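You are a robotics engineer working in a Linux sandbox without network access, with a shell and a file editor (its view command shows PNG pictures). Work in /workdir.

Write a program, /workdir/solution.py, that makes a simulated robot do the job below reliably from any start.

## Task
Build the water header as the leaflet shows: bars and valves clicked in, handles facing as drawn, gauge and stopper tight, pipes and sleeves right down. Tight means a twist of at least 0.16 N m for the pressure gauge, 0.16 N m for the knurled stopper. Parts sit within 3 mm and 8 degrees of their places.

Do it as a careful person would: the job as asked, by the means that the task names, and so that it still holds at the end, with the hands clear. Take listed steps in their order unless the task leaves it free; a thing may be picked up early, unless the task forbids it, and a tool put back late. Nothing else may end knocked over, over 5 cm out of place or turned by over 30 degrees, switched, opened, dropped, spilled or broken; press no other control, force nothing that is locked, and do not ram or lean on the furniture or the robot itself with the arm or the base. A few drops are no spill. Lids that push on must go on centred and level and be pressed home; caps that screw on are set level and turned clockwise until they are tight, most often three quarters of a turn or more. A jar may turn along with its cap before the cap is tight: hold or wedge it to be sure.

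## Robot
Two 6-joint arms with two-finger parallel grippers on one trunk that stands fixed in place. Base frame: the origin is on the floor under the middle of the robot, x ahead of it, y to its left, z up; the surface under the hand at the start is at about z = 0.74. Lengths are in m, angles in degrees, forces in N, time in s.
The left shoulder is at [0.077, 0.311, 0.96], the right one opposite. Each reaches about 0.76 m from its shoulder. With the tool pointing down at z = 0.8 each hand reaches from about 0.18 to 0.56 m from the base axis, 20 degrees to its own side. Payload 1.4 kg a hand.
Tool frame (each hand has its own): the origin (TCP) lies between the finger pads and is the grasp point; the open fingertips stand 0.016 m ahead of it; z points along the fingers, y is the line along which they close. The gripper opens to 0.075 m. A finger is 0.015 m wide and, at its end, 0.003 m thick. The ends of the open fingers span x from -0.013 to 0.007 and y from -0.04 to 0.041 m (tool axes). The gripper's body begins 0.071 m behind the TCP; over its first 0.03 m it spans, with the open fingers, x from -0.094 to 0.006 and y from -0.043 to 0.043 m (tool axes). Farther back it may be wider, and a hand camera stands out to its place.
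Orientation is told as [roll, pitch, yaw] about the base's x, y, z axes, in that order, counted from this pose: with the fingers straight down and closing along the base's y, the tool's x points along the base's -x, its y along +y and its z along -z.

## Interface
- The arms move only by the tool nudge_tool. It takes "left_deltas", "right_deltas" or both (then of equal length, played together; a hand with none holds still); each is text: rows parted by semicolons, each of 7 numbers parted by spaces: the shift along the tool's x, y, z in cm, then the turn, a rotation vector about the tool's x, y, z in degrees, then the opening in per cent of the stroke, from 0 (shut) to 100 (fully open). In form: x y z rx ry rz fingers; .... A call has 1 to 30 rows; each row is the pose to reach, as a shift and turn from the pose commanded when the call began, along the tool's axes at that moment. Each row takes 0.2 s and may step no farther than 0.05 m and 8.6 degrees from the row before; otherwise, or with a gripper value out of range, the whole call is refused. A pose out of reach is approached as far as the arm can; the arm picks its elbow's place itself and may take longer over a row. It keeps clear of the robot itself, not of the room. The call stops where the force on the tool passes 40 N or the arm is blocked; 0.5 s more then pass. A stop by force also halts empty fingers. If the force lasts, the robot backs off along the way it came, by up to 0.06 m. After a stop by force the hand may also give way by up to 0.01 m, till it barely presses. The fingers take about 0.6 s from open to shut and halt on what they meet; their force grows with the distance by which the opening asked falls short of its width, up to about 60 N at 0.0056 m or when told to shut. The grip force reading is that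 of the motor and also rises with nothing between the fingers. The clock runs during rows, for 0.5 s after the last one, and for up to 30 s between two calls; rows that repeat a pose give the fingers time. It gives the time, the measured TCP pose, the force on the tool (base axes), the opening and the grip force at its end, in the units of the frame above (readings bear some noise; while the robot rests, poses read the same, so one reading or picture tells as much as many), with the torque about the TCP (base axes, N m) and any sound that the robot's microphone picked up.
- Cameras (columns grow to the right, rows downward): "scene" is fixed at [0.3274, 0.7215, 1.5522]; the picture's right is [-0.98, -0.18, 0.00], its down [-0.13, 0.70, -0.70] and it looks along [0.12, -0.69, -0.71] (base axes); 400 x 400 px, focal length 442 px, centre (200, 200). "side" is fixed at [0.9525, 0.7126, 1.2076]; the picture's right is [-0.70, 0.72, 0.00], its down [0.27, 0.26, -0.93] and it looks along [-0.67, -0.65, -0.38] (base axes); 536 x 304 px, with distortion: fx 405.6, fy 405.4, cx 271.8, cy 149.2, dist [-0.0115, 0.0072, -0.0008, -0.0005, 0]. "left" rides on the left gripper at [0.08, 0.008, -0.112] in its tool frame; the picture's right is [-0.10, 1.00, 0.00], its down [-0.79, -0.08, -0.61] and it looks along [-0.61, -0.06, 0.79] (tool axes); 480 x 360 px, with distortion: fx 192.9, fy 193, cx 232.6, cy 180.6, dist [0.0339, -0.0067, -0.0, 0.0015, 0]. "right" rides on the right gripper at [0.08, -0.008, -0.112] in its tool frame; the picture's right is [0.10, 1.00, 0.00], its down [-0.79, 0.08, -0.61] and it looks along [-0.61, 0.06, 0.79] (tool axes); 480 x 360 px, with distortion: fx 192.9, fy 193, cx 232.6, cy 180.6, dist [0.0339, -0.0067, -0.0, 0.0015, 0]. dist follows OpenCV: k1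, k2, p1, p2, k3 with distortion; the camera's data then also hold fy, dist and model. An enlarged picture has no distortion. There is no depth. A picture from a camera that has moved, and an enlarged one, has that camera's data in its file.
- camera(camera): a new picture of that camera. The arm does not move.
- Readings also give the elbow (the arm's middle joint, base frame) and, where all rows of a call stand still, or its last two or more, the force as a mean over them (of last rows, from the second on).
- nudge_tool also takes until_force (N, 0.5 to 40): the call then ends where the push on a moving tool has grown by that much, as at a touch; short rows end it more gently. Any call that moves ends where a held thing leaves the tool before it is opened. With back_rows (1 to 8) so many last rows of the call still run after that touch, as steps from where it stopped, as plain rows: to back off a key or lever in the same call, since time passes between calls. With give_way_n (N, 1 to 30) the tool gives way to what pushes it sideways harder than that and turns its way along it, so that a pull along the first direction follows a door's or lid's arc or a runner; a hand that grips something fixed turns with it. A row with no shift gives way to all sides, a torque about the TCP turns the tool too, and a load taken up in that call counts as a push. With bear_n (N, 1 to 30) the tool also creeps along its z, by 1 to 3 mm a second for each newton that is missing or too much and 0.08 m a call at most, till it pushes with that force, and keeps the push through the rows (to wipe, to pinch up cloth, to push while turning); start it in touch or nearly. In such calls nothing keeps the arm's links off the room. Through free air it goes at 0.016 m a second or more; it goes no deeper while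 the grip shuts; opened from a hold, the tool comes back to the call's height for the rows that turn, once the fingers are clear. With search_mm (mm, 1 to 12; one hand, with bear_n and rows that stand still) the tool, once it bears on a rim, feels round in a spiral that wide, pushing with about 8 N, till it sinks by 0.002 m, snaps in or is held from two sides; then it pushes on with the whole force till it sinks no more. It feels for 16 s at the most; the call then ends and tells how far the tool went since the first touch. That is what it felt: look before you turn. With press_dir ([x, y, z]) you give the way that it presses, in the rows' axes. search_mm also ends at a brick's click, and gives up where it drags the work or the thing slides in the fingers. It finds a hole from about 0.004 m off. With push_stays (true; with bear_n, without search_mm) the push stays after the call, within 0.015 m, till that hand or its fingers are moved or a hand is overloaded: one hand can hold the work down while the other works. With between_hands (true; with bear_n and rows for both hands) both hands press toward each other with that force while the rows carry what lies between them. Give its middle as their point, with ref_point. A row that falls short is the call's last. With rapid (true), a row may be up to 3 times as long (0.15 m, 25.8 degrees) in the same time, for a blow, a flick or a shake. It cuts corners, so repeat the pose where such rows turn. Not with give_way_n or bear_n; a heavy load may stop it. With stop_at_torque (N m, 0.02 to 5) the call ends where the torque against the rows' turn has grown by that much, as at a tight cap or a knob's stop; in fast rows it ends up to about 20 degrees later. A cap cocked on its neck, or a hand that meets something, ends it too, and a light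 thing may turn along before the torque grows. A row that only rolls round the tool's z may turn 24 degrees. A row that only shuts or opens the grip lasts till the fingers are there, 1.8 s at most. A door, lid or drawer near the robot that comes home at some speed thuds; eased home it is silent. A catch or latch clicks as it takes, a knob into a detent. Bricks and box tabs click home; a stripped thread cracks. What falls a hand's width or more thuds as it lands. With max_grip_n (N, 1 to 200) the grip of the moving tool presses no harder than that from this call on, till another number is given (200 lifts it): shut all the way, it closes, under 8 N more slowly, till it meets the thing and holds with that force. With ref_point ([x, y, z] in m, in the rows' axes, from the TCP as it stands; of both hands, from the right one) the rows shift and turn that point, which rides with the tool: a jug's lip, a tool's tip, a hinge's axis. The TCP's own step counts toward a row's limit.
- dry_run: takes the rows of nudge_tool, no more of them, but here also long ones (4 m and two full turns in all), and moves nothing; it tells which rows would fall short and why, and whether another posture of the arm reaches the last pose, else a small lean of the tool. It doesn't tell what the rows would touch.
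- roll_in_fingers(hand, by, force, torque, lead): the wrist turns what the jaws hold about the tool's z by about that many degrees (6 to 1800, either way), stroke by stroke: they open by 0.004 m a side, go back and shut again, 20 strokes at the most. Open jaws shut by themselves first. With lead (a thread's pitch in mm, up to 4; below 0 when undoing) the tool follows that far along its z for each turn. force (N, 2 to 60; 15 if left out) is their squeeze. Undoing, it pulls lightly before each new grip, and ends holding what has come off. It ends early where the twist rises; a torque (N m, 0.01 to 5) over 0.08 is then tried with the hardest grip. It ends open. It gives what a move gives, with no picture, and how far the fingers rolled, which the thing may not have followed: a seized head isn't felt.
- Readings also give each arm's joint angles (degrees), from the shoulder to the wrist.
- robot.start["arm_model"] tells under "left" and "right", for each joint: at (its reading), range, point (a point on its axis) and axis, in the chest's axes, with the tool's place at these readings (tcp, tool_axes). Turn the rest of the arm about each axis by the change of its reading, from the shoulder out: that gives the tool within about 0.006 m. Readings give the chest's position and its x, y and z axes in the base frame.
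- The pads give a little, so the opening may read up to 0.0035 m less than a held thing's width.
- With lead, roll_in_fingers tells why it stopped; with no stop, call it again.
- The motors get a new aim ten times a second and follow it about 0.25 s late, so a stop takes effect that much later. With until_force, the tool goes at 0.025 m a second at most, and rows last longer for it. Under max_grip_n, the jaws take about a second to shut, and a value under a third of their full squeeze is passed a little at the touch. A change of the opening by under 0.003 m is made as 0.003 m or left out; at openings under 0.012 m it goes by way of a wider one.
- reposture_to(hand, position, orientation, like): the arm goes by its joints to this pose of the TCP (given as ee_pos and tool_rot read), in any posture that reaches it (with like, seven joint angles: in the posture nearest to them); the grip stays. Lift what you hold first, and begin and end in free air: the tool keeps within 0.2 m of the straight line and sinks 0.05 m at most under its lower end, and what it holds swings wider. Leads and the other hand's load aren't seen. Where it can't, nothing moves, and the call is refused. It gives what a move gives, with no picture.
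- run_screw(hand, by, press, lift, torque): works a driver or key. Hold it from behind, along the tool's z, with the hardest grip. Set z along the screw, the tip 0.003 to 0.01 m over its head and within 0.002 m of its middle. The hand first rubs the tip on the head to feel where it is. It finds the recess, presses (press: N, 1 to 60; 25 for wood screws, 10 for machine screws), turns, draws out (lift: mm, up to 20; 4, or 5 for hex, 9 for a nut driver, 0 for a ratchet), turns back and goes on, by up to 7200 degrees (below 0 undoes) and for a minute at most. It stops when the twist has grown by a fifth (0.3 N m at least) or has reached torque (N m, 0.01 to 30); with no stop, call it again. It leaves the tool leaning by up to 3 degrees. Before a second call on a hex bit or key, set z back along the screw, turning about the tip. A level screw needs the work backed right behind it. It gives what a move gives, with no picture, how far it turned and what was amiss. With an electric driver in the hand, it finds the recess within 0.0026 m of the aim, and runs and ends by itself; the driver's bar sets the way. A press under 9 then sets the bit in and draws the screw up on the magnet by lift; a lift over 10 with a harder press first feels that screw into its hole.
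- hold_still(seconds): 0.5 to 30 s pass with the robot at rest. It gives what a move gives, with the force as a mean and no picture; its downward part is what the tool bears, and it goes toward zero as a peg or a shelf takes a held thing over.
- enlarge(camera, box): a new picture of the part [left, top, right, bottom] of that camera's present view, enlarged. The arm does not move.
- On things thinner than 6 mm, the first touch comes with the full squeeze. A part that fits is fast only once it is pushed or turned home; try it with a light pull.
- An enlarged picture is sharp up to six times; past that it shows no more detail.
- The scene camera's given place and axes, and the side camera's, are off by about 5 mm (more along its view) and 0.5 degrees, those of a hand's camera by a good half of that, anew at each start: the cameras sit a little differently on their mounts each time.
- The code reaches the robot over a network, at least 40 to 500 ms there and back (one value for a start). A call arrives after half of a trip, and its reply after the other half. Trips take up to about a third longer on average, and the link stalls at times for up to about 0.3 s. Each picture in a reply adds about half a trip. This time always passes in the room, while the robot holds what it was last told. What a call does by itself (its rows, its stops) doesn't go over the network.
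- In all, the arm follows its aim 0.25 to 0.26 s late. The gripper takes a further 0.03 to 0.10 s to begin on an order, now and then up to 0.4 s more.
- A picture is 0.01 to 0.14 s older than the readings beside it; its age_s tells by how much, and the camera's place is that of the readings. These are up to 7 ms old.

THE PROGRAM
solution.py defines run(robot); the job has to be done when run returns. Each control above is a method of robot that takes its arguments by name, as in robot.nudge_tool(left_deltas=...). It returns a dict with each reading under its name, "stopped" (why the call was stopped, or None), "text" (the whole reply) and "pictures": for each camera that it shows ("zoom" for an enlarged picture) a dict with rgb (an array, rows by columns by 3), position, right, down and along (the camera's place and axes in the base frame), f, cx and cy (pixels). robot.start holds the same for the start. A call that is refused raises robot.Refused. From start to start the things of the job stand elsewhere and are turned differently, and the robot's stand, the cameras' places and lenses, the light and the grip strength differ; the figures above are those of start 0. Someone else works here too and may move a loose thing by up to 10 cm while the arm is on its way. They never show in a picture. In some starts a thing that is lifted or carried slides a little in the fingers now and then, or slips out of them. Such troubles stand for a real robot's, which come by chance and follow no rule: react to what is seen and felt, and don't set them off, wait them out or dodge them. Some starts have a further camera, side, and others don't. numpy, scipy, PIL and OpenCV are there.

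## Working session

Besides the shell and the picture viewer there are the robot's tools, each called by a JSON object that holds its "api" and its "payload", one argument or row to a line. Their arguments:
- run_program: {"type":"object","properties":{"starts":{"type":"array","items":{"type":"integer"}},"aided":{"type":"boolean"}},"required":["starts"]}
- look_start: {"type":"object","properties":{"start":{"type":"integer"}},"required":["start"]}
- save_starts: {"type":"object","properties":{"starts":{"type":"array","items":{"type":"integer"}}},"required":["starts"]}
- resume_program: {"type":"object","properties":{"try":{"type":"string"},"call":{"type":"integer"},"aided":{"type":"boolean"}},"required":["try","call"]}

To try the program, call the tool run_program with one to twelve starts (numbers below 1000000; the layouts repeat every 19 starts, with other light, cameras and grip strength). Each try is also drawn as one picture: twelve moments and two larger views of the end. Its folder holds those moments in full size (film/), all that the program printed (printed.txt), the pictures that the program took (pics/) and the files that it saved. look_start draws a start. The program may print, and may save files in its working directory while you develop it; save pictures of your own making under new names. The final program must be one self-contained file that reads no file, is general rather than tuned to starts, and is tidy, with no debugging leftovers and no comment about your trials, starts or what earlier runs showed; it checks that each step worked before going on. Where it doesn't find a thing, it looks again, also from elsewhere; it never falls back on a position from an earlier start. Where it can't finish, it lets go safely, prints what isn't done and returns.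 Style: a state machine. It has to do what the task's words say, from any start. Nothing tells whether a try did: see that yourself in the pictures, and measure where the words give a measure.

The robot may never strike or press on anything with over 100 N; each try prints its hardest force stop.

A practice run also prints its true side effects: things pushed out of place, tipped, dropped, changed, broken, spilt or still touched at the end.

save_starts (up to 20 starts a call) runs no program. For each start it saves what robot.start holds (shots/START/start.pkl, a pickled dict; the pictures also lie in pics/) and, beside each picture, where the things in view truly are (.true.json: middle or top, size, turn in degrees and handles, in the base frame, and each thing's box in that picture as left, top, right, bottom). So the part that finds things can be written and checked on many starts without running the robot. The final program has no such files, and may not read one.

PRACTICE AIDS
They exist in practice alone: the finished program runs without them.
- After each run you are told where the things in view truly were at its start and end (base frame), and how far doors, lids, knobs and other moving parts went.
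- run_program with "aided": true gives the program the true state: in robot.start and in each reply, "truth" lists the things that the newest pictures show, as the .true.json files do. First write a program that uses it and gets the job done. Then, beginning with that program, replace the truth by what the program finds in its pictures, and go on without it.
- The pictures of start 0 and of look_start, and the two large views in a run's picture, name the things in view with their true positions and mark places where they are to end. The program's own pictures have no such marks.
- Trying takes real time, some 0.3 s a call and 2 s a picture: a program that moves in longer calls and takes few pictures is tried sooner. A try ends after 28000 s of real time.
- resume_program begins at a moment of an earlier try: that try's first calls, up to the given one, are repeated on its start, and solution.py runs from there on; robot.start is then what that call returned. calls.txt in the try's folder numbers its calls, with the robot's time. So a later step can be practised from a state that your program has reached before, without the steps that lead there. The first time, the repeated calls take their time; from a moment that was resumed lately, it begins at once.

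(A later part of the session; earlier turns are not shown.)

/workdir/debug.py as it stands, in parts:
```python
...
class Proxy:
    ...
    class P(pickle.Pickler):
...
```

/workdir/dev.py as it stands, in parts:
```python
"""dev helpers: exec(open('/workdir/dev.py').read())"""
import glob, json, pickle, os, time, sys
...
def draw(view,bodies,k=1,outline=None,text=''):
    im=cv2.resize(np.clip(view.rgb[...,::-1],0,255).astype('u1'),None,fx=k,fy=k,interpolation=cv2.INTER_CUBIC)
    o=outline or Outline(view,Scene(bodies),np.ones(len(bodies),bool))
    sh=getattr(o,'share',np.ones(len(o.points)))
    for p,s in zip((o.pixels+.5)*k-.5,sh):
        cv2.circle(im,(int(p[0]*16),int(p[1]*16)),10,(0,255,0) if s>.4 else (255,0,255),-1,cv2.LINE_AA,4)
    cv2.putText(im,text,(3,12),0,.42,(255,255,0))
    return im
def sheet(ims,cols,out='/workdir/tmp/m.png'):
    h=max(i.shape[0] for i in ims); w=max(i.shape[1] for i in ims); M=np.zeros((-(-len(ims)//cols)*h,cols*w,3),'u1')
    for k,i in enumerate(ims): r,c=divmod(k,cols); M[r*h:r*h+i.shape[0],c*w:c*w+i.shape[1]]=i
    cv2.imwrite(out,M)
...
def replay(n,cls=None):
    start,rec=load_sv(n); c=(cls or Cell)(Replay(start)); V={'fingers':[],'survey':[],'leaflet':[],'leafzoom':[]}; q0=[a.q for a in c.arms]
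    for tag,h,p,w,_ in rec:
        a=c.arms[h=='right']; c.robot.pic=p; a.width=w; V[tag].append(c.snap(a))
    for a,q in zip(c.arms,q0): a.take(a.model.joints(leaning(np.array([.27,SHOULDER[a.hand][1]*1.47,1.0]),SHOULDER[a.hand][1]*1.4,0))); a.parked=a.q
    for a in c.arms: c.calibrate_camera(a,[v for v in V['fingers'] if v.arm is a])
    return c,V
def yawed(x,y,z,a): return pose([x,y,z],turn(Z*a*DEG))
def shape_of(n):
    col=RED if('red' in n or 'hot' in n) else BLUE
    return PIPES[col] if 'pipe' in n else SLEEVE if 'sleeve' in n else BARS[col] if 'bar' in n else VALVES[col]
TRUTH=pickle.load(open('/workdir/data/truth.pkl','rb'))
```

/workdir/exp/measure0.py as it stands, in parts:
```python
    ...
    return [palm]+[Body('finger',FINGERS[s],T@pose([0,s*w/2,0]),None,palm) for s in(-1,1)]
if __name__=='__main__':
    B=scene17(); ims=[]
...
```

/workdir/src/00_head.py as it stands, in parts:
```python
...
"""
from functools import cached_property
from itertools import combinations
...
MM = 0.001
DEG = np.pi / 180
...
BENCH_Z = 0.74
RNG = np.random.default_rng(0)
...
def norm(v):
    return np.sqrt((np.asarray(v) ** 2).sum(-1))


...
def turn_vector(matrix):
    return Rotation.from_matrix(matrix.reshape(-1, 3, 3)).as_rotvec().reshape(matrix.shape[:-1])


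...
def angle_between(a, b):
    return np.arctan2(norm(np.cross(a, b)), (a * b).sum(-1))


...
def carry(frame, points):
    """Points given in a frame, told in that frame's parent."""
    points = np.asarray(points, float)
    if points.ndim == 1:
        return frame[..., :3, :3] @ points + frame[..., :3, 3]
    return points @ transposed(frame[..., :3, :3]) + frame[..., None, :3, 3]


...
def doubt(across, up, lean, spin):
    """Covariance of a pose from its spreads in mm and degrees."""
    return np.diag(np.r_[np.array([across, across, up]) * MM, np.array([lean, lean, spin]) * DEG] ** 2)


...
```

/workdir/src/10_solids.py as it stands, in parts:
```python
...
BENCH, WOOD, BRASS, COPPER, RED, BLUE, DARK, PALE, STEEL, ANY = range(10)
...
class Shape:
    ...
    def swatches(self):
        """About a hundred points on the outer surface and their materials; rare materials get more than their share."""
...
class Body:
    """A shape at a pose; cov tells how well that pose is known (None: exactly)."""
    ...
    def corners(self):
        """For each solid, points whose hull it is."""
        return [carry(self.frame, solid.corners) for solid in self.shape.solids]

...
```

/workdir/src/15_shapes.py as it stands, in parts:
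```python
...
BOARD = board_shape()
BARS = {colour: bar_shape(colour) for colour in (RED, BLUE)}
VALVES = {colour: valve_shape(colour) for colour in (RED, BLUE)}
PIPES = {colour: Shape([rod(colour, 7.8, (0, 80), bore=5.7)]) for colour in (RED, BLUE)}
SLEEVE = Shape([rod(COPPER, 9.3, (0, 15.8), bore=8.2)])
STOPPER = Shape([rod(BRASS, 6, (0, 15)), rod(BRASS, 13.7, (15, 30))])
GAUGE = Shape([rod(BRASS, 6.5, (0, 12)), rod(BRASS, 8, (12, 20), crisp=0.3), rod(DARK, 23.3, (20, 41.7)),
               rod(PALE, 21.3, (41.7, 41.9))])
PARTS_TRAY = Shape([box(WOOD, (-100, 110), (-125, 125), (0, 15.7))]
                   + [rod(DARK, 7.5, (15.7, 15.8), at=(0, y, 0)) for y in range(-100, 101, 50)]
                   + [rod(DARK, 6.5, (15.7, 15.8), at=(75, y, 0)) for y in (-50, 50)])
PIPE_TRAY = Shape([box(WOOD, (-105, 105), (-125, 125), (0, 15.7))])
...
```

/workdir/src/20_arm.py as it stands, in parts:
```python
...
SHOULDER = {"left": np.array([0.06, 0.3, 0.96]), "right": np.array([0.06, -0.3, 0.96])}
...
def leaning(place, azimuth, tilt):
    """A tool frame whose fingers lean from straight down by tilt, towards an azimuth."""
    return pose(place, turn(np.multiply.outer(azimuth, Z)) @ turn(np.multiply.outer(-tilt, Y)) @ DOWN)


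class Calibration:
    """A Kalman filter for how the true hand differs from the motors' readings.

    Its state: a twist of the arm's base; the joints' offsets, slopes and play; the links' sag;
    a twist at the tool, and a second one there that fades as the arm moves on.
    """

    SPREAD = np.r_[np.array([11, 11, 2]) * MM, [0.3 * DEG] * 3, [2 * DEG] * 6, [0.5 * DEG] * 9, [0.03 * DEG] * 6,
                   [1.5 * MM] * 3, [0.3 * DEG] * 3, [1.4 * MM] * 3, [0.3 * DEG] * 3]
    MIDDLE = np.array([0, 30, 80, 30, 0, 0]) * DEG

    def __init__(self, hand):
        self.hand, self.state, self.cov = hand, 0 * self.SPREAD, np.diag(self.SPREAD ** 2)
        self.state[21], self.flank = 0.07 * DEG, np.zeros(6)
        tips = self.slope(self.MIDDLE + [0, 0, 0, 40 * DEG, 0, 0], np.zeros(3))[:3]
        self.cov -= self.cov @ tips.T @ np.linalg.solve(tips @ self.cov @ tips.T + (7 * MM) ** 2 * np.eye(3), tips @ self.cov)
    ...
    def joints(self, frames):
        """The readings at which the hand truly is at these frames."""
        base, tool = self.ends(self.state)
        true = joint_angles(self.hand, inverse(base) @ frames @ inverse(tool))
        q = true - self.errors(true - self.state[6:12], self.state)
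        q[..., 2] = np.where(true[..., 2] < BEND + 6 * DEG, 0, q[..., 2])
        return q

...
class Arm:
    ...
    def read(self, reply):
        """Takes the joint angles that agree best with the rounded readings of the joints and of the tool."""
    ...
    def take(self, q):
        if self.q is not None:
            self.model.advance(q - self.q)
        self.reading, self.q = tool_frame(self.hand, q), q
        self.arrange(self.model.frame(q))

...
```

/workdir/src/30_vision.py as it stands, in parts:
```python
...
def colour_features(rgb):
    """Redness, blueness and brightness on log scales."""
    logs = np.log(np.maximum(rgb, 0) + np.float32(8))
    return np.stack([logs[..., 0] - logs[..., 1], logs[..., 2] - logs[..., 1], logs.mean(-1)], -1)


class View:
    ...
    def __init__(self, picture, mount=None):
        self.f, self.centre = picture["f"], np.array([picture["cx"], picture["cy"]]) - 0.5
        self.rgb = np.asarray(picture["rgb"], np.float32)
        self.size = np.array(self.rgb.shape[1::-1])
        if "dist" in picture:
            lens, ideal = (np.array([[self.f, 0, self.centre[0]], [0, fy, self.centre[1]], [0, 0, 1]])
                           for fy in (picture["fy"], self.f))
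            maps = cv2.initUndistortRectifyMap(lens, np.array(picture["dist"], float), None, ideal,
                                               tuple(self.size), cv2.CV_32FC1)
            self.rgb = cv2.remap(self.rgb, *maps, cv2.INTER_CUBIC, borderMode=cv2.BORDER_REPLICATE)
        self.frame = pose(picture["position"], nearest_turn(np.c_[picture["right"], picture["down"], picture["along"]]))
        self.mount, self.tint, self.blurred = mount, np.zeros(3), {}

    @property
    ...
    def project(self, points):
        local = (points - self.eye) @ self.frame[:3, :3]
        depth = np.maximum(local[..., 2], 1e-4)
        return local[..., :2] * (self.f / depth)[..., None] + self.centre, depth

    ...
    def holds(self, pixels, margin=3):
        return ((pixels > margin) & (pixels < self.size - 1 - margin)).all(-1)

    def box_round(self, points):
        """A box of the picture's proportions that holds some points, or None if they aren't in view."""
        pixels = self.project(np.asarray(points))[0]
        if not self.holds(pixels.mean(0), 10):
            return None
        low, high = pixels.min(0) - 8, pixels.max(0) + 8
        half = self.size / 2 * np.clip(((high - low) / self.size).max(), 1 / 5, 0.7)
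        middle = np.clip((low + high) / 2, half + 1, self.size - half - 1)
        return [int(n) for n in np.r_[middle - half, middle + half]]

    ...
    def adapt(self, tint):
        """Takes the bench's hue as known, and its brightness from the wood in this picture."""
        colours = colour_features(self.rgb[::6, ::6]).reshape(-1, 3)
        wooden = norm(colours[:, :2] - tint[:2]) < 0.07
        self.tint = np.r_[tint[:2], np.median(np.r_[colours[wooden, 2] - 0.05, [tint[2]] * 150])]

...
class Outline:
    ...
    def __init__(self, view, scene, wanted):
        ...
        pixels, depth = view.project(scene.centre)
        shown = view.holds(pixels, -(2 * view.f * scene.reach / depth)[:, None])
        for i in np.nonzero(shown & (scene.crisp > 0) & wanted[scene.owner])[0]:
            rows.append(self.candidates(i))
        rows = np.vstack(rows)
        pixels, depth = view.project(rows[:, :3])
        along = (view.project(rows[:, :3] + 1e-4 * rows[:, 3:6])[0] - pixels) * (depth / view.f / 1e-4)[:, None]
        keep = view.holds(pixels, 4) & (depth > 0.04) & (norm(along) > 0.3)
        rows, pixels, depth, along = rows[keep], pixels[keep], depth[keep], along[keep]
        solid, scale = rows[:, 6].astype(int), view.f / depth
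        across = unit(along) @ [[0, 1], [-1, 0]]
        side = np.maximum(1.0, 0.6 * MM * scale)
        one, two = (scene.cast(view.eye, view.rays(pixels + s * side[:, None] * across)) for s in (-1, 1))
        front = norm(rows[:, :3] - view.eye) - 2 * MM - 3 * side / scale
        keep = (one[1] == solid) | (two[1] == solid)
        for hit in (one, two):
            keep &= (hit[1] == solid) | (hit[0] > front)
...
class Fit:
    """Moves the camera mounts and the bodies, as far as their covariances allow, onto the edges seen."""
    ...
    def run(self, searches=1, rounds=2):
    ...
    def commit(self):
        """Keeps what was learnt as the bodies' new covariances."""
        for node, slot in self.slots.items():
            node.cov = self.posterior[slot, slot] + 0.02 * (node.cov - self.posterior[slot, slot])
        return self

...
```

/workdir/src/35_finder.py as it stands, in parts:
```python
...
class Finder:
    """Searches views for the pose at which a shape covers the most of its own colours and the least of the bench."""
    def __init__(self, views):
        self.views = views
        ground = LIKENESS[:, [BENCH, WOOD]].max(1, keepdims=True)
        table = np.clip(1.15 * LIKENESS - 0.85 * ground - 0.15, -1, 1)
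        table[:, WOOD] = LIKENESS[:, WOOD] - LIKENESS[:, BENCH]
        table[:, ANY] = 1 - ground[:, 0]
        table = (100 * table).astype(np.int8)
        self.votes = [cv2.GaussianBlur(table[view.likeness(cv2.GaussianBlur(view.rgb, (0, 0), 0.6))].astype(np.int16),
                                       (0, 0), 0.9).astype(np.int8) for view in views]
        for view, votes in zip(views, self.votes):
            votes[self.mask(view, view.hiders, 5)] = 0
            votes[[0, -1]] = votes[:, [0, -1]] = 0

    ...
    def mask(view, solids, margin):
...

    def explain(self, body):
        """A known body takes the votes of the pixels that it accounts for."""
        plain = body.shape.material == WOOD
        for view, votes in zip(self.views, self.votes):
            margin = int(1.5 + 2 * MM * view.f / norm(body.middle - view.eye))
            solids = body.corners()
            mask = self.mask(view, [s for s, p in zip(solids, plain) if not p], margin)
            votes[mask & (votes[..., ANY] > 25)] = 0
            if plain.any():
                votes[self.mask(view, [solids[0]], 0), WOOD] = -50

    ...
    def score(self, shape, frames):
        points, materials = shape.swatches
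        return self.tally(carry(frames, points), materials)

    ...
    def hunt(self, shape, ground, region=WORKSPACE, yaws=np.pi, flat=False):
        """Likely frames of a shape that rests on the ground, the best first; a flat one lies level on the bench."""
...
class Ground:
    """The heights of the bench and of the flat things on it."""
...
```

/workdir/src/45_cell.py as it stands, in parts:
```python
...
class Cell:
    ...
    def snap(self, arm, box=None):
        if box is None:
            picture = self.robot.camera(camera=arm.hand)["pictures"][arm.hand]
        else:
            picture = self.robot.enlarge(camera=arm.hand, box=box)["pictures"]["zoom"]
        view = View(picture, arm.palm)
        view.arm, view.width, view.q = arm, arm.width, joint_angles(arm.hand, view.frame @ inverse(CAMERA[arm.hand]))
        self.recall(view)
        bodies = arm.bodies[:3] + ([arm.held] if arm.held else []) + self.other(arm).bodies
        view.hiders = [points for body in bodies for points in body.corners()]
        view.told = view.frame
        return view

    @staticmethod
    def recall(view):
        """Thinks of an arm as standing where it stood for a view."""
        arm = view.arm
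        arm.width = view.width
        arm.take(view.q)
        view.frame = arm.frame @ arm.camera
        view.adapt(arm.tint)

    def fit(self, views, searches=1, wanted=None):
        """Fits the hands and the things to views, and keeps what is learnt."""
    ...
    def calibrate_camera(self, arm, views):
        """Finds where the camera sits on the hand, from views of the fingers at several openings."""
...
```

View /workdir/tmp/m.png

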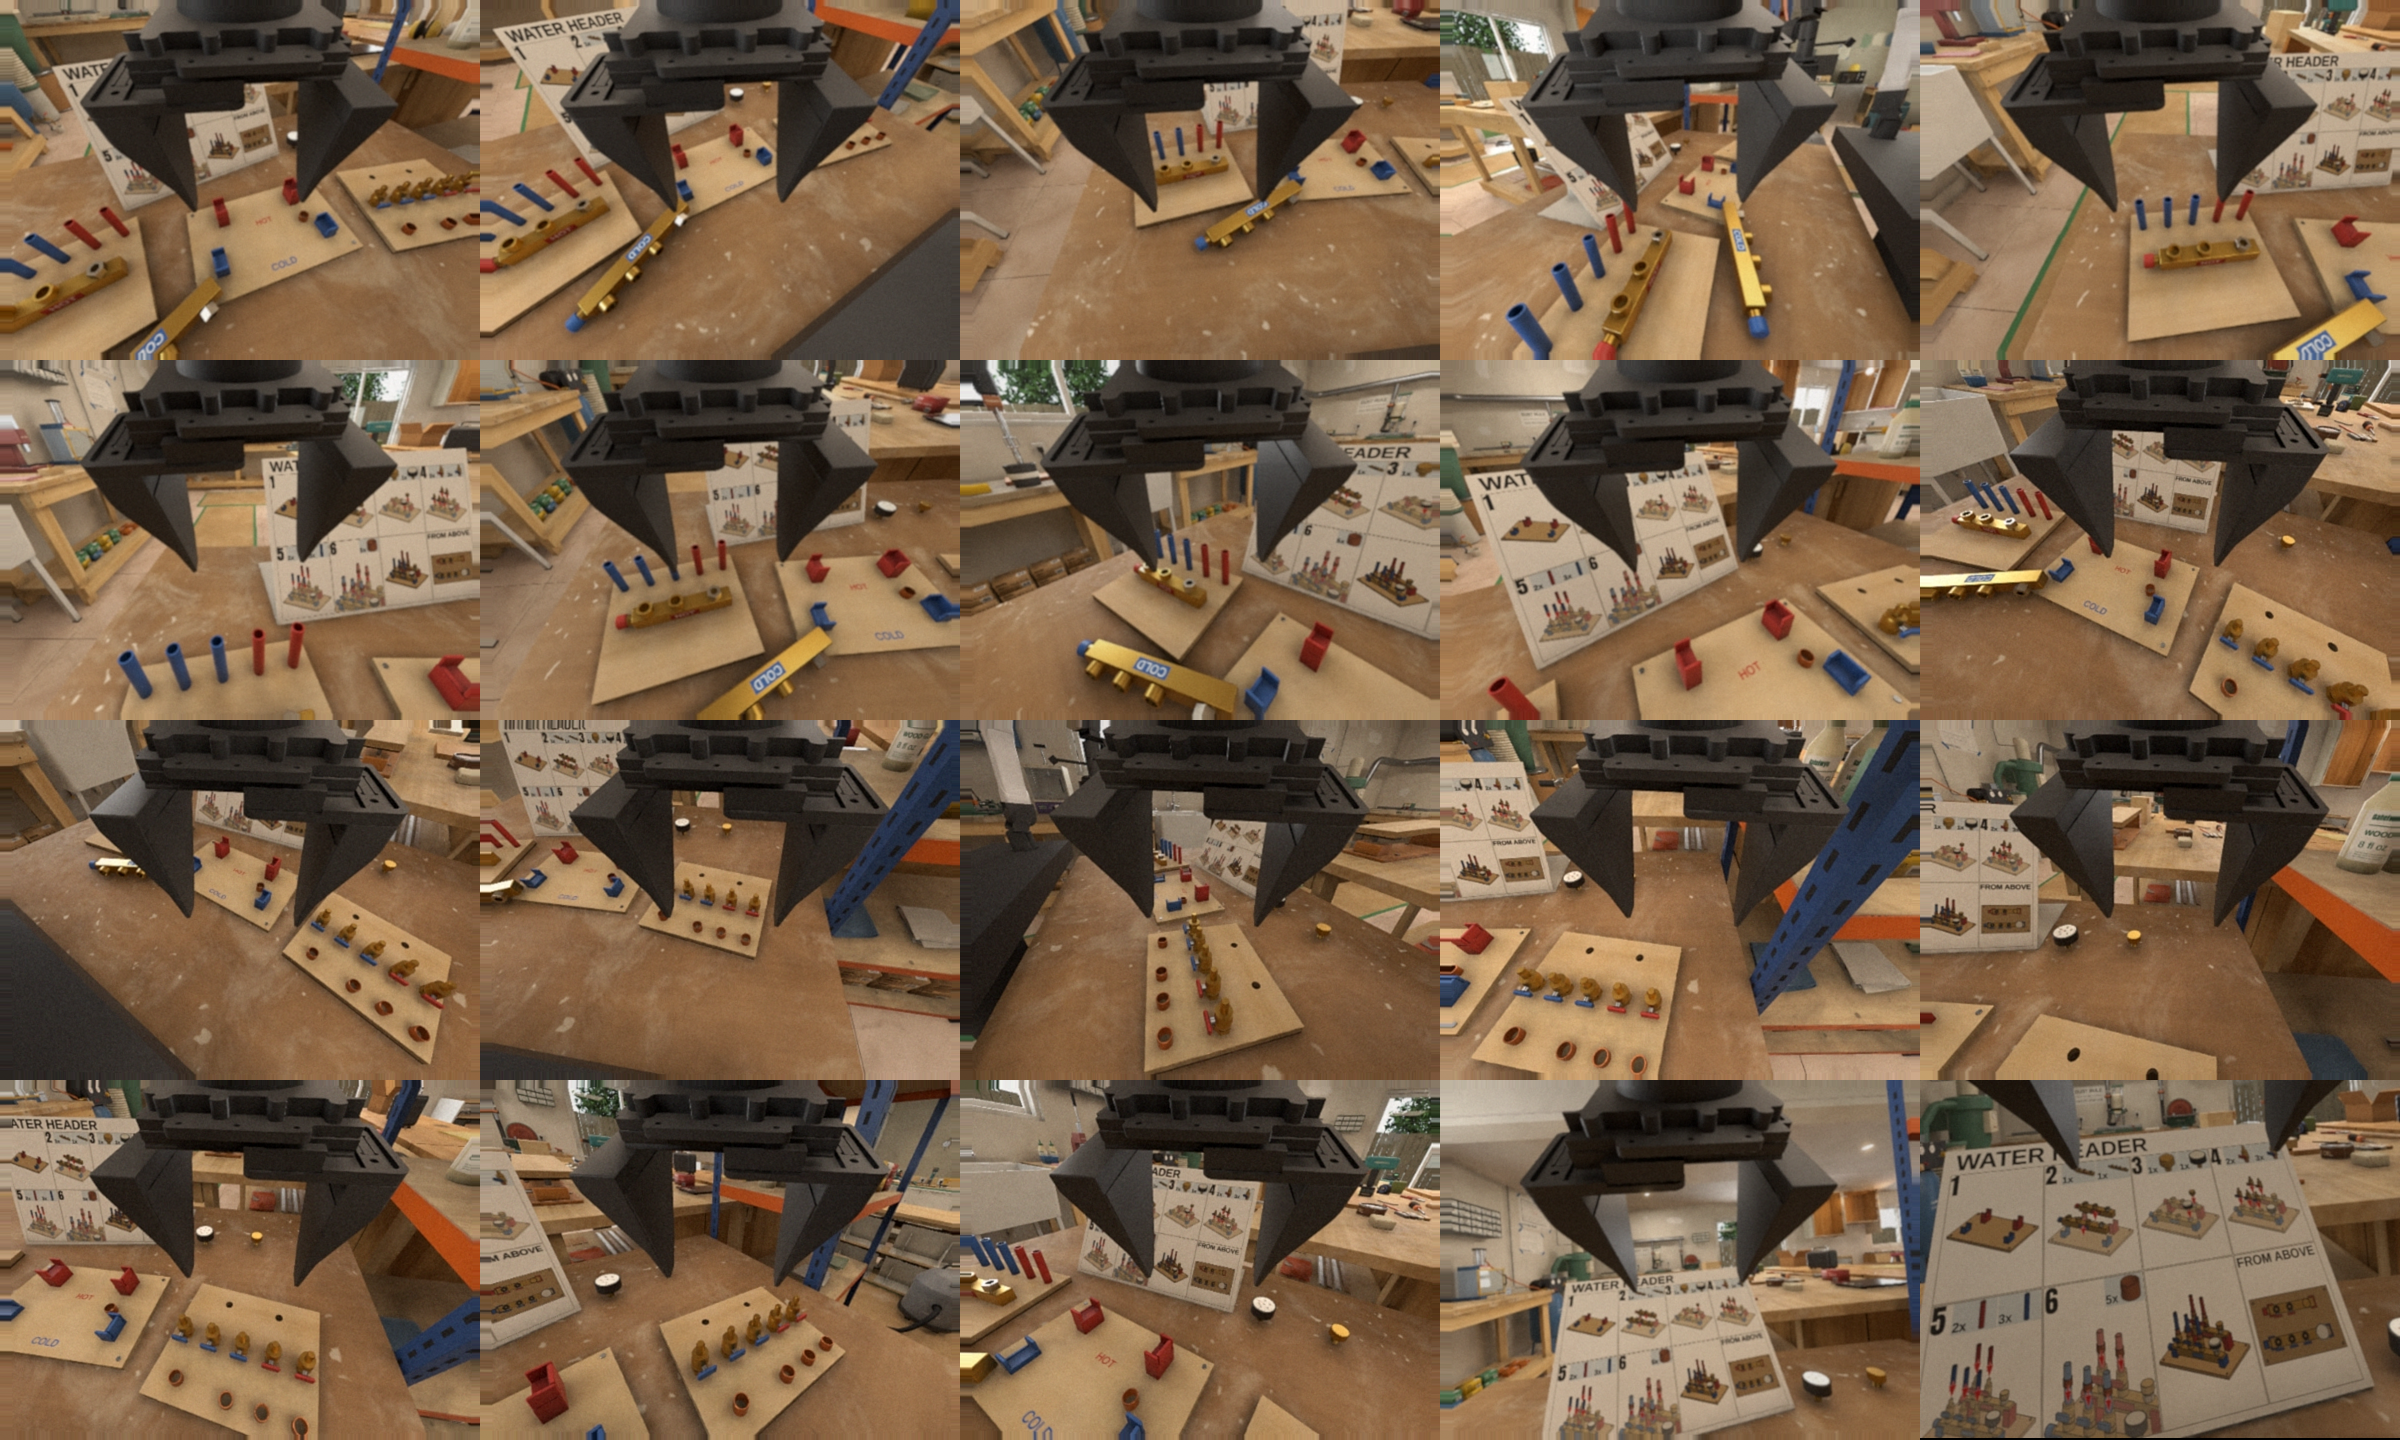

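```bash
cd /workdir; cat > src/50_chart.py <<'E'
# ---------------------------------------------------------------- charting the bench

class Chart(Cell):
    """Finds the things on the bench in the views of a survey."""

    def __init__(self, robot):
        super().__init__(robot)
        self.board = None

    def learn_tint(self, arm, views):
        """Takes the colour of the bare strip of bench before the robot."""
        strip = np.c_[RNG.uniform([0.22, -0.45], [0.36, 0.5], (900, 2)), np.full(900, BENCH_Z)]
        colours = []
        for view in views:
            pixels = view.project(strip)[0]
            columns, rows = pixels[view.holds(pixels)].astype(int).T
            colours.append(view.rgb[rows, columns][~Finder.mask(view, view.hiders, 8)[rows, columns]])
        arm.tint = np.median(colour_features(np.vstack(colours)), 0)
        for view in views:
            view.adapt(arm.tint)

    def trial(self, view, body, searches=2):
        """How much edge a view shows of a body if the camera may shift as far as it is in doubt; nothing is kept."""
        arm, frame = view.arm, body.frame
        self.recall(view)
        arm.palm.cov = arm.model.doubt(arm.q)
        Fit([view], self.things + [body] + arm.bodies, [body]).run(searches)
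        body.frame = frame
        self.recall(view)
        return body.support ** 2 * body.seen

    def find_board(self, views):
        """Finds the board with one view of each arm; it then anchors everything else."""
        frames = []
        for view in views:
            tries = Finder([view]).hunt(BOARD, None, np.array([[0.3, -0.25], [0.75, 0.35]]), 25 * DEG, True)[:2]
            frames += tries
        bodies = [Body("board", BOARD, frame, doubt(20, 0.01, 0.01, 4)) for frame in frames]
        board = max(bodies, key=lambda body: sum(self.trial(view, body) for view in views))
        self.things.append(board)
        for view in views:
            self.recall(view)
        self.fit(views, 4)
        self.board, board.cov = board, None
        return bodies
E
cat > tmp/a.py <<'E'
exec(open('/workdir/dev.py').read())
ims=[]
for n in map(int,sys.argv[1:]):
    c,V=replay(n,Chart); S=V['survey']; t=time.time()
    for a in c.arms: c.learn_tint(a,[v for v in S if v.arm is a])
    B=c.find_board([S[0],S[9]])
    print(n,'%.1fs'%(time.time()-t),c.arms[0].tint,c.arms[1].tint,*['(%.0f %.0f %.0f)'%(*b.frame[:2,3]*1000,turn_vector(b.frame[:3,:3])[2]/DEG) for b in [c.board]+B],'sup %.2f'%c.board.support)
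    for v in (S[0],S[9]): c.recall(v); ims.append(draw(v,c.things+v.arm.bodies)[:260])
sheet(ims,4)
E
python tmp/a.py 0 1 2 3 4 5
```

```text
Traceback (most recent call last):
  File "/workdir/tmp/a.py", line 6, in <module>
    B=c.find_board([S[0],S[9]])
  File "/workdir/src/50_chart.py", line 36, in find_board
    tries = Finder([view]).hunt(BOARD, None, np.array([[0.3, -0.25], [0.75, 0.35]]), 25 * DEG, True)[:2]
            ~~~~~~~~~~~~~~~~~~~^^^^^^^^^^^^^^^^^^^^^^^^^^^^^^^^^^^^^^^^^^^^^^^^^^^^^^^^^^^^^^^^^^^^^
  File "/workdir/src/35_finder.py", line 109, in hunt
    merits = merit(frames)
  File "/workdir/src/35_finder.py", line 102, in merit
    gap = ground.gap(shape, tries)
          ^^^^^^^^^^
AttributeError: 'NoneType' object has no attribute 'gap'
```

View /workdir/tmp/m.png

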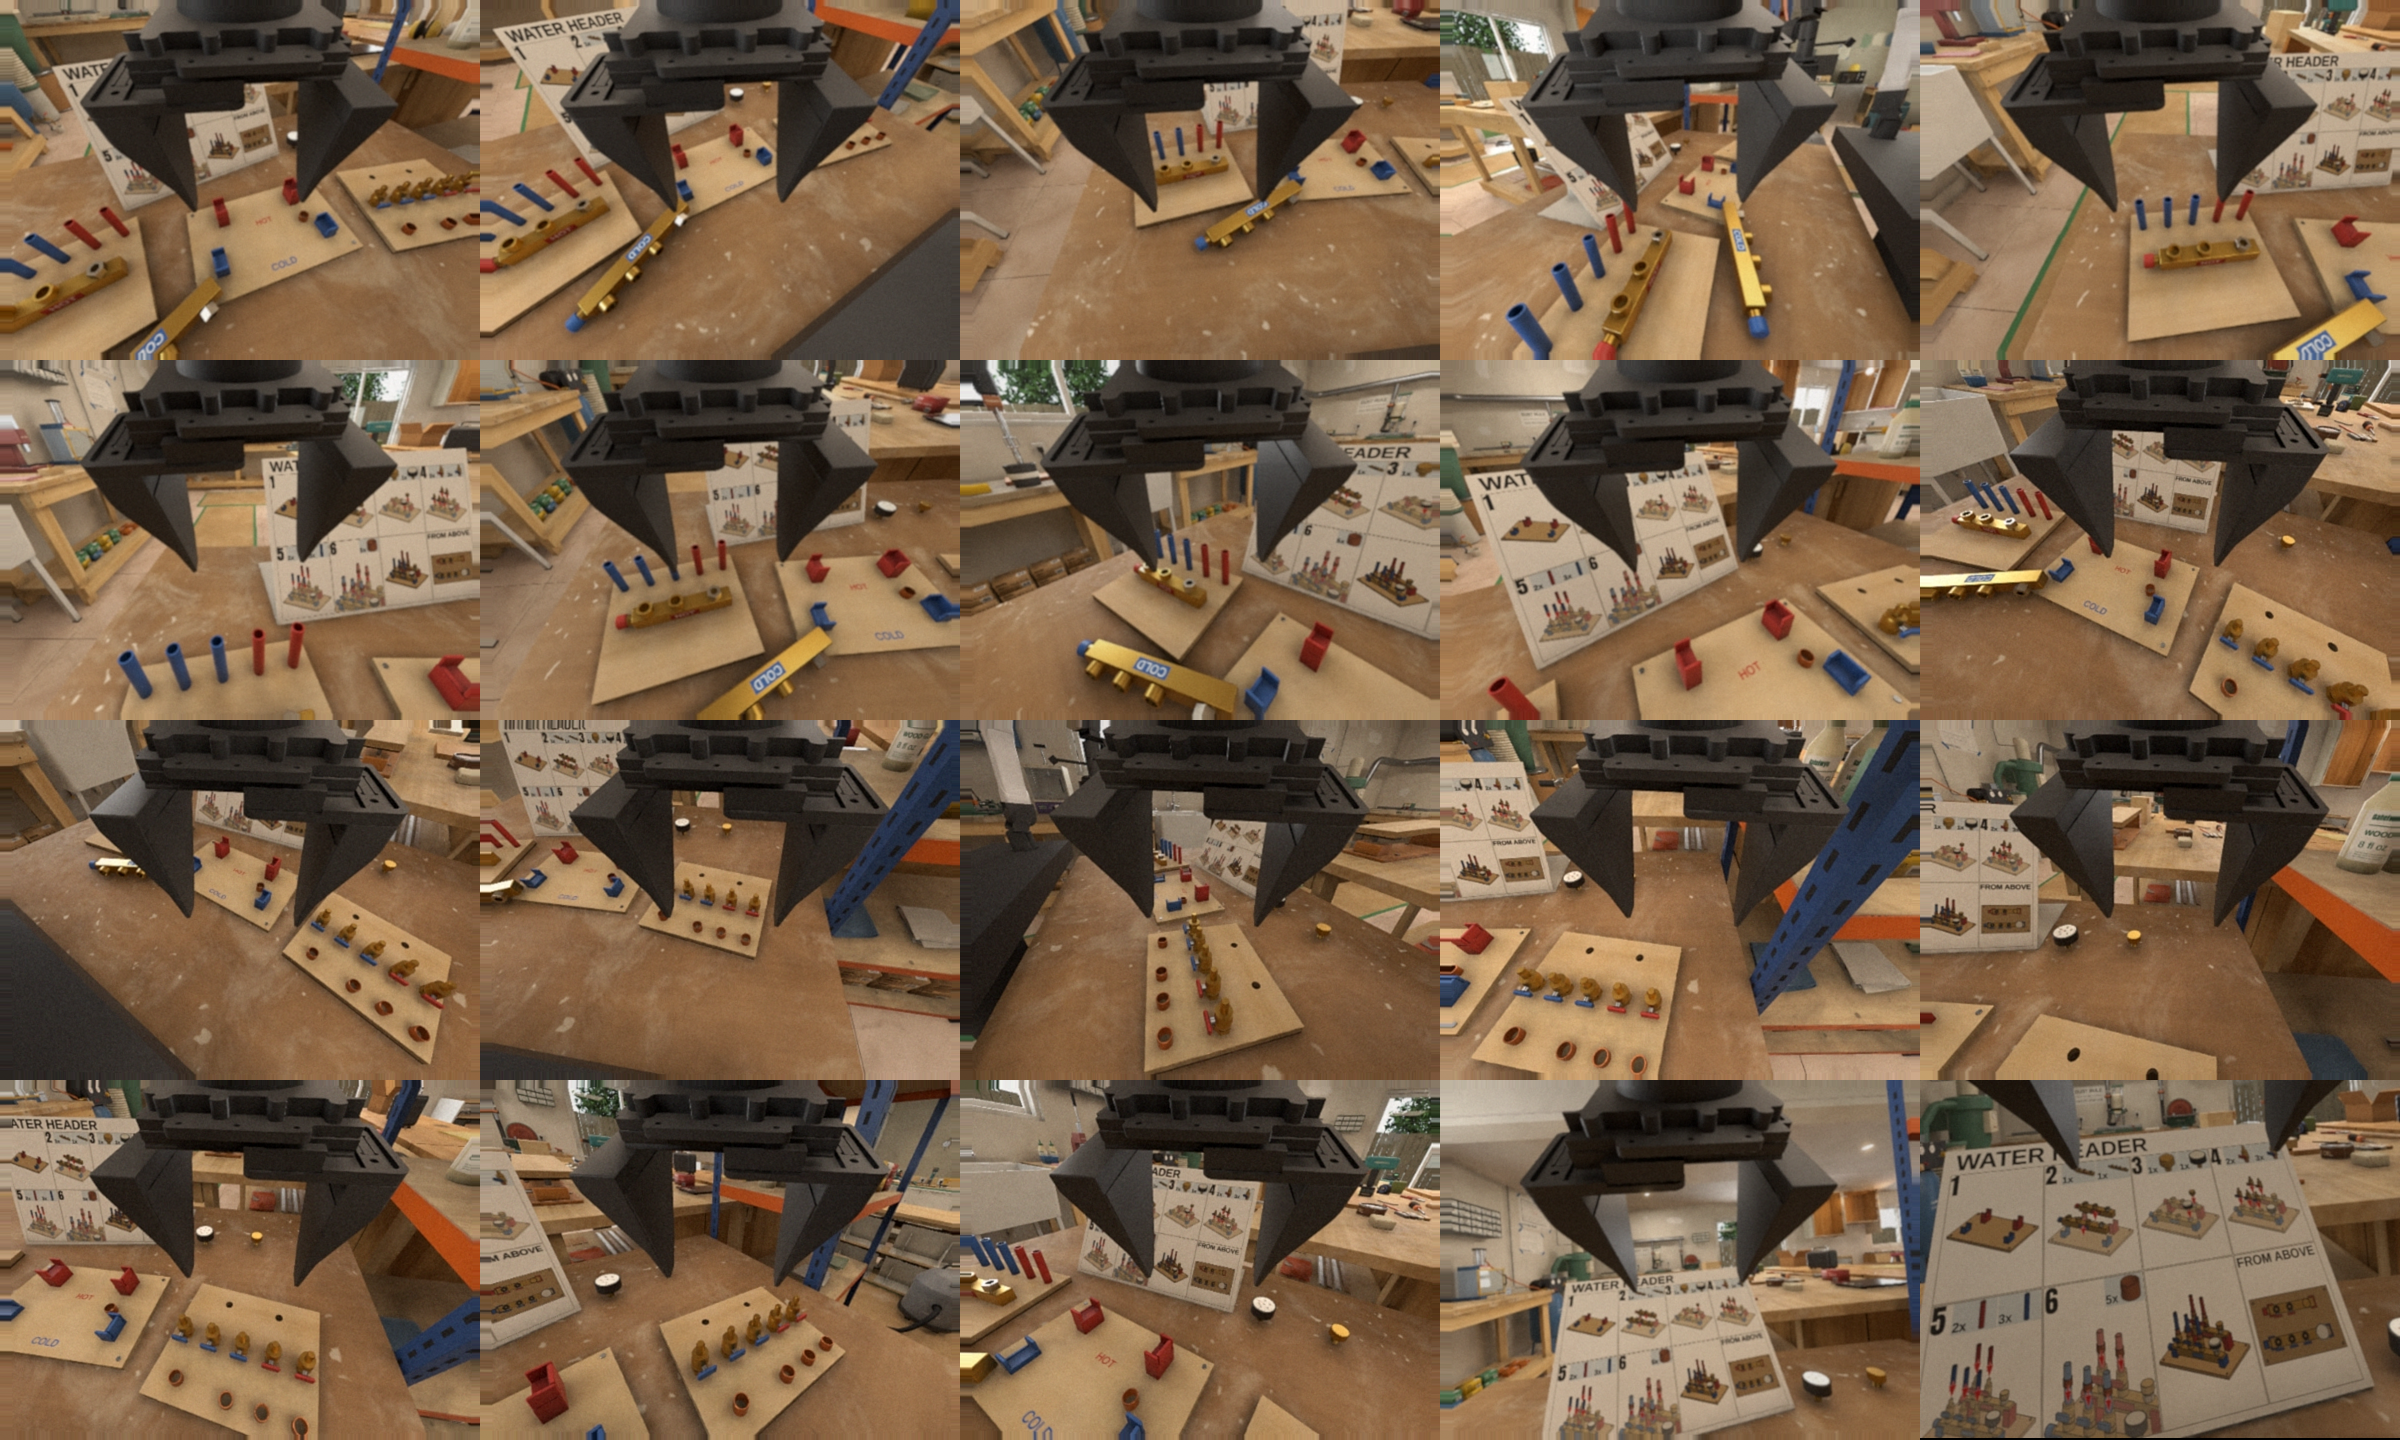

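```bash
cd /workdir; sed -i 's/hunt(BOARD, None,/hunt(BOARD, Ground([]),/' src/50_chart.py; python tmp/a.py 0 1 2 3 4 5 6 7 8 9 10 11 12 13 14 15 16 17 18
```

```text
0 0.7s [ 0.27 -0.34  4.94] [ 0.2  -0.28  4.89] (504 -21 -2) (504 -21 -2) (331 231 17) (497 -21 -2) (326 -346 23) sup 0.67
1 0.7s [ 0.26 -0.37  4.79] [ 0.27 -0.35  4.78] (503 34 -1) (503 18 0) (379 423 -32) (503 34 -1) (422 -388 -3) sup 0.66
2 0.7s [ 0.3  -0.4   4.79] [ 0.2  -0.31  4.93] (503 -16 0) (503 -16 0) (362 410 -22) (503 -18 -0) (386 -413 38) sup 0.76
3 0.7s [ 0.27 -0.36  4.74] [ 0.29 -0.35  4.68] (503 31 -1) (503 27 -2) (353 409 -20) (503 31 -1) (409 -382 17) sup 0.69
4 0.7s [ 0.27 -0.4   4.74] [ 0.31 -0.36  4.71] (504 29 -2) (485 60 -2) (479 453 -18) (504 29 -2) (417 -396 -1) sup 0.72
5 0.7s [ 0.25 -0.31  4.83] [ 0.26 -0.33  4.78] (502 34 -1) (502 34 -1) (365 415 -31) (508 27 -3) (451 -418 14) sup 0.76
6 0.7s [ 0.31 -0.37  4.77] [ 0.32 -0.36  4.66] (499 33 1) (519 33 1) (425 398 -19) (499 33 1) (370 -319 -3) sup 0.79
7 0.7s [ 0.28 -0.37  4.9 ] [ 0.24 -0.25  4.64] (503 32 -0) (494 39 1) (394 424 -50) (503 32 -0) (355 -309 -21) sup 0.67
8 0.7s [ 0.29 -0.37  4.9 ] [ 0.21 -0.28  4.92] (557 82 0) (557 82 0) (298 346 12) (525 58 2) (241 400 41) sup 0.67
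9 0.8s [ 0.31 -0.41  4.5 ] [ 0.27 -0.32  4.6 ] (501 80 -1) (510 82 -3) (379 363 -46) (501 80 -1) (536 -96 24) sup 0.62
10 0.7s [ 0.22 -0.33  4.96] [ 0.23 -0.31  4.92] (500 -70 -2) (500 -70 -2) (293 296 4) (511 -48 -5) (453 -403 15) sup 0.71
11 0.7s [ 0.24 -0.36  4.89] [ 0.2  -0.28  4.99] (503 76 -2) (503 76 -2) (554 -115 28) (352 -280 -7) (531 124 -14) sup 0.70
12 0.7s [ 0.26 -0.33  4.76] [ 0.27 -0.28  4.78] (500 31 -0) (500 31 -0) (466 243 31) (510 26 -1) (457 -428 17) sup 0.69
13 0.7s [ 0.31 -0.4   4.74] [ 0.26 -0.32  4.71] (505 28 -0) (496 29 -2) (416 383 -59) (505 28 -0) (422 -379 5) sup 0.78
14 0.6s [ 0.19 -0.26  4.86] [ 0.24 -0.3   4.66] (499 -62 0) (518 -89 2) (282 -403 34) (499 -62 0) (407 -356 -9) sup 0.74
15 0.7s [ 0.28 -0.34  4.65] [ 0.23 -0.26  4.76] (502 31 1) (506 40 1) (356 420 -17) (502 31 1) (262 -202 20) sup 0.69
16 0.7s [ 0.33 -0.38  4.78] [ 0.25 -0.31  4.85] (503 82 0) (504 80 -5) (371 439 29) (503 82 0) (248 414 -28) sup 0.69
17 0.7s [ 0.26 -0.38  4.83] [ 0.29 -0.38  4.93] (549 85 0) (547 75 -1) (604 -107 29) (549 85 0) (342 -294 -16) sup 0.76
18 0.7s [ 0.28 -0.34  4.73] [ 0.23 -0.27  4.57] (501 32 0) (501 32 0) (468 487 -16) (516 56 -2) (571 -117 29) sup 0.64
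```

```bash
cd /workdir; python - <<'E'
import re
def sub(f,a,b,n=1):
    s=open(f).read(); assert a in s,(f,a); open(f,'w').write(s.replace(a,b) if n==0 else s.replace(a,b,n))
sub('src/00_head.py','from functools','from copy import copy\nfrom functools')
sub('src/20_arm.py','np.array([11, 11, 2]) * MM, [0.3 * DEG] * 3,','np.array([11, 11, 2]) * MM, np.array([0.3, 0.3, 1]) * DEG,')
sub('src/30_vision.py','''        self.mount, self.tint, self.blurred = mount, np.zeros(3), {}
''','''        self.mount, self.tint, self.blurred, self.hidden = mount, np.zeros(3), {}, None
''')
sub('src/30_vision.py','''    def box_round(self, points):''','''    def shows(self, pixels):
        """Whether pixels lie in the picture and aren't hidden by the robot."""
        columns, rows = np.clip(pixels, 0, self.size - 1).astype(int).T
        return self.holds(pixels) & ~self.hidden[rows, columns]

    def mask(self, solids, margin):
        """The pixels that are covered by the hulls of some sets of points."""
        mask = np.zeros(self.size[::-1], np.uint8)
        for points in solids:
            pixels, depth = self.project(points)
            if (depth > 0.01).sum() > 2:
                hull = cv2.convexHull(np.clip(pixels[depth > 0.01], -5000, 5000).round().astype(np.int32))
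                cv2.fillConvexPoly(mask, hull, 1)
        return cv2.dilate(mask, np.ones((2 * margin + 1,) * 2, np.uint8)) > 0

    def still(self):
        """A copy that no longer rides on the arm."""
        still = copy(self)
        still.mount = None
        return still

    def box_round(self, points):''')
sub('src/30_vision.py','''        rows, pixels, depth, along = rows[keep]''','''        if view.mount is None:
            keep &= view.shows(pixels)
        rows, pixels, depth, along = rows[keep]''')
s=open('src/35_finder.py').read()
a=s.index('    @staticmethod\n    def mask'); b=s.index('    def explain')
s=s[:a]+s[b:]
s=s.replace('votes[self.mask(view, view.hiders, 5)] = 0','votes[view.hidden] = 0').replace('self.mask(view, ','view.mask(')
open('src/35_finder.py','w').write(s)
sub('src/45_cell.py','''        view.hiders = [points for body in bodies for points in body.corners()]
        view.told = view.frame
''','''        view.hidden = view.mask([points for body in bodies for points in body.corners()], int(view.f / 45))
''')
sub('dev.py','''    for tag,h,p,w,_ in rec:
        a=c.arms[h=='right']; c.robot.pic=p; a.width=w; V[tag].append(c.snap(a))
    for a,q in zip(c.arms,q0): a.take(a.model.joints(leaning(np.array([.27,SHOULDER[a.hand][1]*1.47,1.0]),SHOULDER[a.hand][1]*1.4,0))); a.parked=a.q
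    for a in c.arms: c.calibrate_camera(a,[v for v in V['fingers'] if v.arm is a])
''','''    for a in c.arms: a.take(a.model.joints(leaning(np.array([.27,SHOULDER[a.hand][1]*1.47,1.0]),SHOULDER[a.hand][1]*1.4,0))); a.parked=a.q
    for tag,h,p,w,_ in rec:
        a=c.arms[h=='right']; c.robot.pic=p; a.width=w; V[tag].append(c.snap(a)); a.take(a.parked)
        if tag=='fingers' and len(V[tag])%2==0: c.calibrate_camera(a,V[tag][-2:])
''')
E
cat > src/50_chart.py <<'E'
# ---------------------------------------------------------------- charting the bench

LOOSE = (("cold bar", BARS[BLUE], 1), ("hot bar", BARS[RED], 1), ("blue pipe", PIPES[BLUE], 3), ("red pipe", PIPES[RED], 2),
         ("gauge", GAUGE, 1), ("blue valve", VALVES[BLUE], 3), ("red valve", VALVES[RED], 2), ("stopper", STOPPER, 1),
         ("sleeve", SLEEVE, 5))


class Chart(Cell):
    """Finds the things on the bench in the views of a survey."""

    def __init__(self, robot):
        super().__init__(robot)
        self.board = None

    def learn_tint(self, arm, views):
        """Takes the colour of the bare strip of bench before the robot."""
        strip = np.c_[RNG.uniform([0.22, -0.45], [0.36, 0.5], (900, 2)), np.full(900, BENCH_Z)]
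        colours = []
        for view in views:
            pixels = view.project(strip)[0]
            columns, rows = pixels[view.shows(pixels)].astype(int).T
            colours.append(view.rgb[rows, columns])
        arm.tint = np.median(colour_features(np.vstack(colours)), 0)
        for view in views:
            view.adapt(arm.tint)

    @contextmanager
    def recalling(self, views):
        """Thinks of the arms, for a while, as standing where they stood for some views."""
        now = [(arm, arm.q, arm.width) for arm in self.arms]
        for view in views:
            self.recall(view)
        yield
        for arm, q, arm.width in now:
            arm.take(q)

    def review(self, views, searches=1):
        for view in views:
            with self.recalling([view]):
                self.fit([view], searches)

    def trial(self, view, body):
        """How much edge a view shows of a body if the camera may shift as far as it is in doubt; nothing is kept."""
        arm, frame = view.arm, body.frame
        with self.recalling([view]):
            arm.palm.cov = arm.model.doubt(arm.q)
            Fit([view], self.things + [body] + arm.bodies, [body]).run(2)
        body.frame = frame
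        return body.support ** 2 * body.seen

    def find_board(self, views):
        """Finds the board with one view of each arm; it then anchors everything else."""
        region = np.array([[0.3, -0.25], [0.75, 0.35]])
        frames = [frame for view in views for frame in Finder([view]).hunt(BOARD, Ground([]), region, 25 * DEG, True)[:2]]
        boards = [Body("board", BOARD, frame, doubt(20, 0.01, 0.01, 4)) for frame in frames]
        self.board = max(boards, key=lambda board: sum(self.trial(view, board) for view in views))
        self.things.append(self.board)
        with self.recalling(views):
            self.fit(views, 4)
        self.board.cov = None

    def best(self, finder, name, shape, frames, cov):
        """Fits a shape to the edges from each of some frames; gives the body that suits edges and colours best."""
        bodies = [Body(name, shape, frame, cov) for frame in frames]
        for body in bodies:
            views = sorted(finder.views, key=lambda view: -view.sight(body))[:6]
            Fit(views, self.things + [body], [body]).run(2).commit()
            body.merit = finder.score(shape, body.frame)[0] * body.support
        return max(bodies, key=lambda body: body.merit, default=None)

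    def finder(self, views):
        finder = Finder([view.still() for view in views])
        for body in self.things[2:]:
            finder.explain(body)
        return finder

    def find_trays(self, views):
        for side, shape in ((1, PIPE_TRAY), (-1, PARTS_TRAY)):
            own = [view for view in views if SHOULDER[view.arm.hand][1] * side > 0]
            finder = self.finder(own)
            region = np.array([[0.25, -0.6], [0.75, 0.65]])
            region[int(side < 0), 1] = self.board.frame[1, 3] + side * 0.16
            frames = finder.hunt(shape, Ground([]), region, 25 * DEG, True)[:3]
            self.things.append(self.best(finder, "tray", shape, frames, doubt(8, 0.01, 0.01, 3)))

    def find_parts(self, views, wanted):
        finder, ground = self.finder(views), Ground(self.things)
        for name, shape, count in wanted:
            for _ in range(count):
                body = self.best(finder, name, shape, finder.hunt(shape, ground)[:3], doubt(2, 2, 5, 5))
                if body:
                    self.things.append(body)
                    finder.explain(body)
E
python - <<'E'
def sub(f,a,b,n=1):
    s=open(f).read(); assert a in s,(f,a); open(f,'w').write(s.replace(a,b) if n==0 else s.replace(a,b,n))
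sub('/workdir/src/00_head.py','from copy','from contextlib import contextmanager\nfrom copy')
sub('/workdir/src/30_vision.py','''    def mask(self, solids''','''    def sight(self, body):
        """How well a still shows a body: the part of it that is in the picture, times its scale there."""
        pixels, depth = self.project(carry(body.frame, body.shape.swatches[0]))
        return self.shows(pixels).mean() * self.f / norm(body.middle - self.eye)

    def mask(self, solids''')
E
cat > exp/t_chart.py <<'E'
exec(open('/workdir/dev.py').read())
def compare(c,n):
    from scipy.optimize import linear_sum_assignment
    pairs=[]
    for shape in {shape_of(t['name']) for t in TRUTH[n]}:
        T=[t for t in TRUTH[n] if shape_of(t['name']) is shape]; B=[b for b in c.things if b.shape is shape]
        D=np.minimum(norm(np.array([t['centre'] for t in T])[:,None]-np.array([b.middle for b in B])),.06)
        pairs+=[(T[i],B[j]) for i,j in zip(*linear_sum_assignment(D))]
    A=np.array([t['centre'] for t,b in pairs]); P=np.array([b.middle for t,b in pairs]); w=norm(A-P)<.04
    for it in range(4):
        a=(A[:,0]+1j*A[:,1]); p=P[:,0]+1j*P[:,1]; r=((a-a[w].mean())*np.conj(p-p[w].mean()))[w].sum(); r/=abs(r); e=(p-p[w].mean())*r+a[w].mean()-a; w=abs(e)<max(.003,2*np.median(abs(e)))
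    bad=[]
    for (t,b),x,dz in zip(pairs,e,(P-A)[:,2]):
        tilt=angle_between(b.frame[:3,2],Z)/DEG
        if b.shape.reversible: tilt=min(tilt,180-tilt)
        tt=min(t['tilt'],180-t['tilt']) if b.shape.reversible else t['tilt']
        if abs(x)>.003 or abs(dz)>.003 or abs(tilt-tt)>6: bad.append('%s e%.0f dz%.0f tilt %.0f/%.0f sup%.2f'%(b.name,abs(x)*1e3,dz*1e3,tilt,t['tilt'],b.support))
    c.to_true=lambda q:((q[0]+1j*q[1])-p[w].mean())*r+a[w].mean()
    return 'med %.1f rot %.1f | '%(np.median(abs(e))*1e3,np.angle(r)/DEG)+'; '.join(bad)
def chart(n):
    c,V=replay(n,Chart); S=V['survey']; T=[time.time()]
    for a in c.arms: c.learn_tint(a,[v for v in S if v.arm is a])
    c.find_board([S[0],S[9]])
    c.review([S[i+9*k] for i in (0,1,8,6,3,2,7) for k in (0,1)],2); T.append(time.time())
    c.find_trays(S); T.append(time.time())
    c.review(S,2); T.append(time.time())
    c.find_parts(S,LOOSE); T.append(time.time())
    print(n,np.diff(T).round(0),compare(c,n),flush=True)
    return c,S
if __name__=='__main__':
    ims=[]
    for n in map(int,sys.argv[1:]):
        c,S=chart(n)
        for i in (0,6,12,15): ims.append(draw(S[i].still(),c.things)[:260][::-1,::-1])
    sheet(ims,4)
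E
python exp/t_chart.py 3 0 1
```

```text
Traceback (most recent call last):
  File "/workdir/exp/t_chart.py", line 33, in <module>
    c,S=chart(n)
        ~~~~~^^^
  File "/workdir/exp/t_chart.py", line 25, in chart
    c.find_trays(S); T.append(time.time())
    ~~~~~~~~~~~~^^^
  File "/workdir/src/50_chart.py", line 84, in find_trays
    self.things.append(self.best(finder, "tray", shape, frames, doubt(8, 0.01, 0.01, 3)))
                       ~~~~~~~~~^^^^^^^^^^^^^^^^^^^^^^^^^^^^^^^^^^^^^^^^^^^^^^^^^^^^^^^^
  File "/workdir/src/50_chart.py", line 68, in best
    body.merit = finder.score(shape, body.frame)[0] * body.support
                 ~~~~~~~~~~~~^^^^^^^^^^^^^^^^^^^
  File "/workdir/src/35_finder.py", line 52, in score
    return self.tally(carry(frames, points), materials)
           ~~~~~~~~~~^^^^^^^^^^^^^^^^^^^^^^^^^^^^^^^^^^
  File "/workdir/src/35_finder.py", line 40, in tally
    if view.holds(pixels, -40 - 0.4 * np.ptp(points[0], axis=0).max() * view.f / depth[:, None]).any():
                                                                                 ~~~~~^^^^^^^^^
IndexError: invalid index to scalar variable.
```

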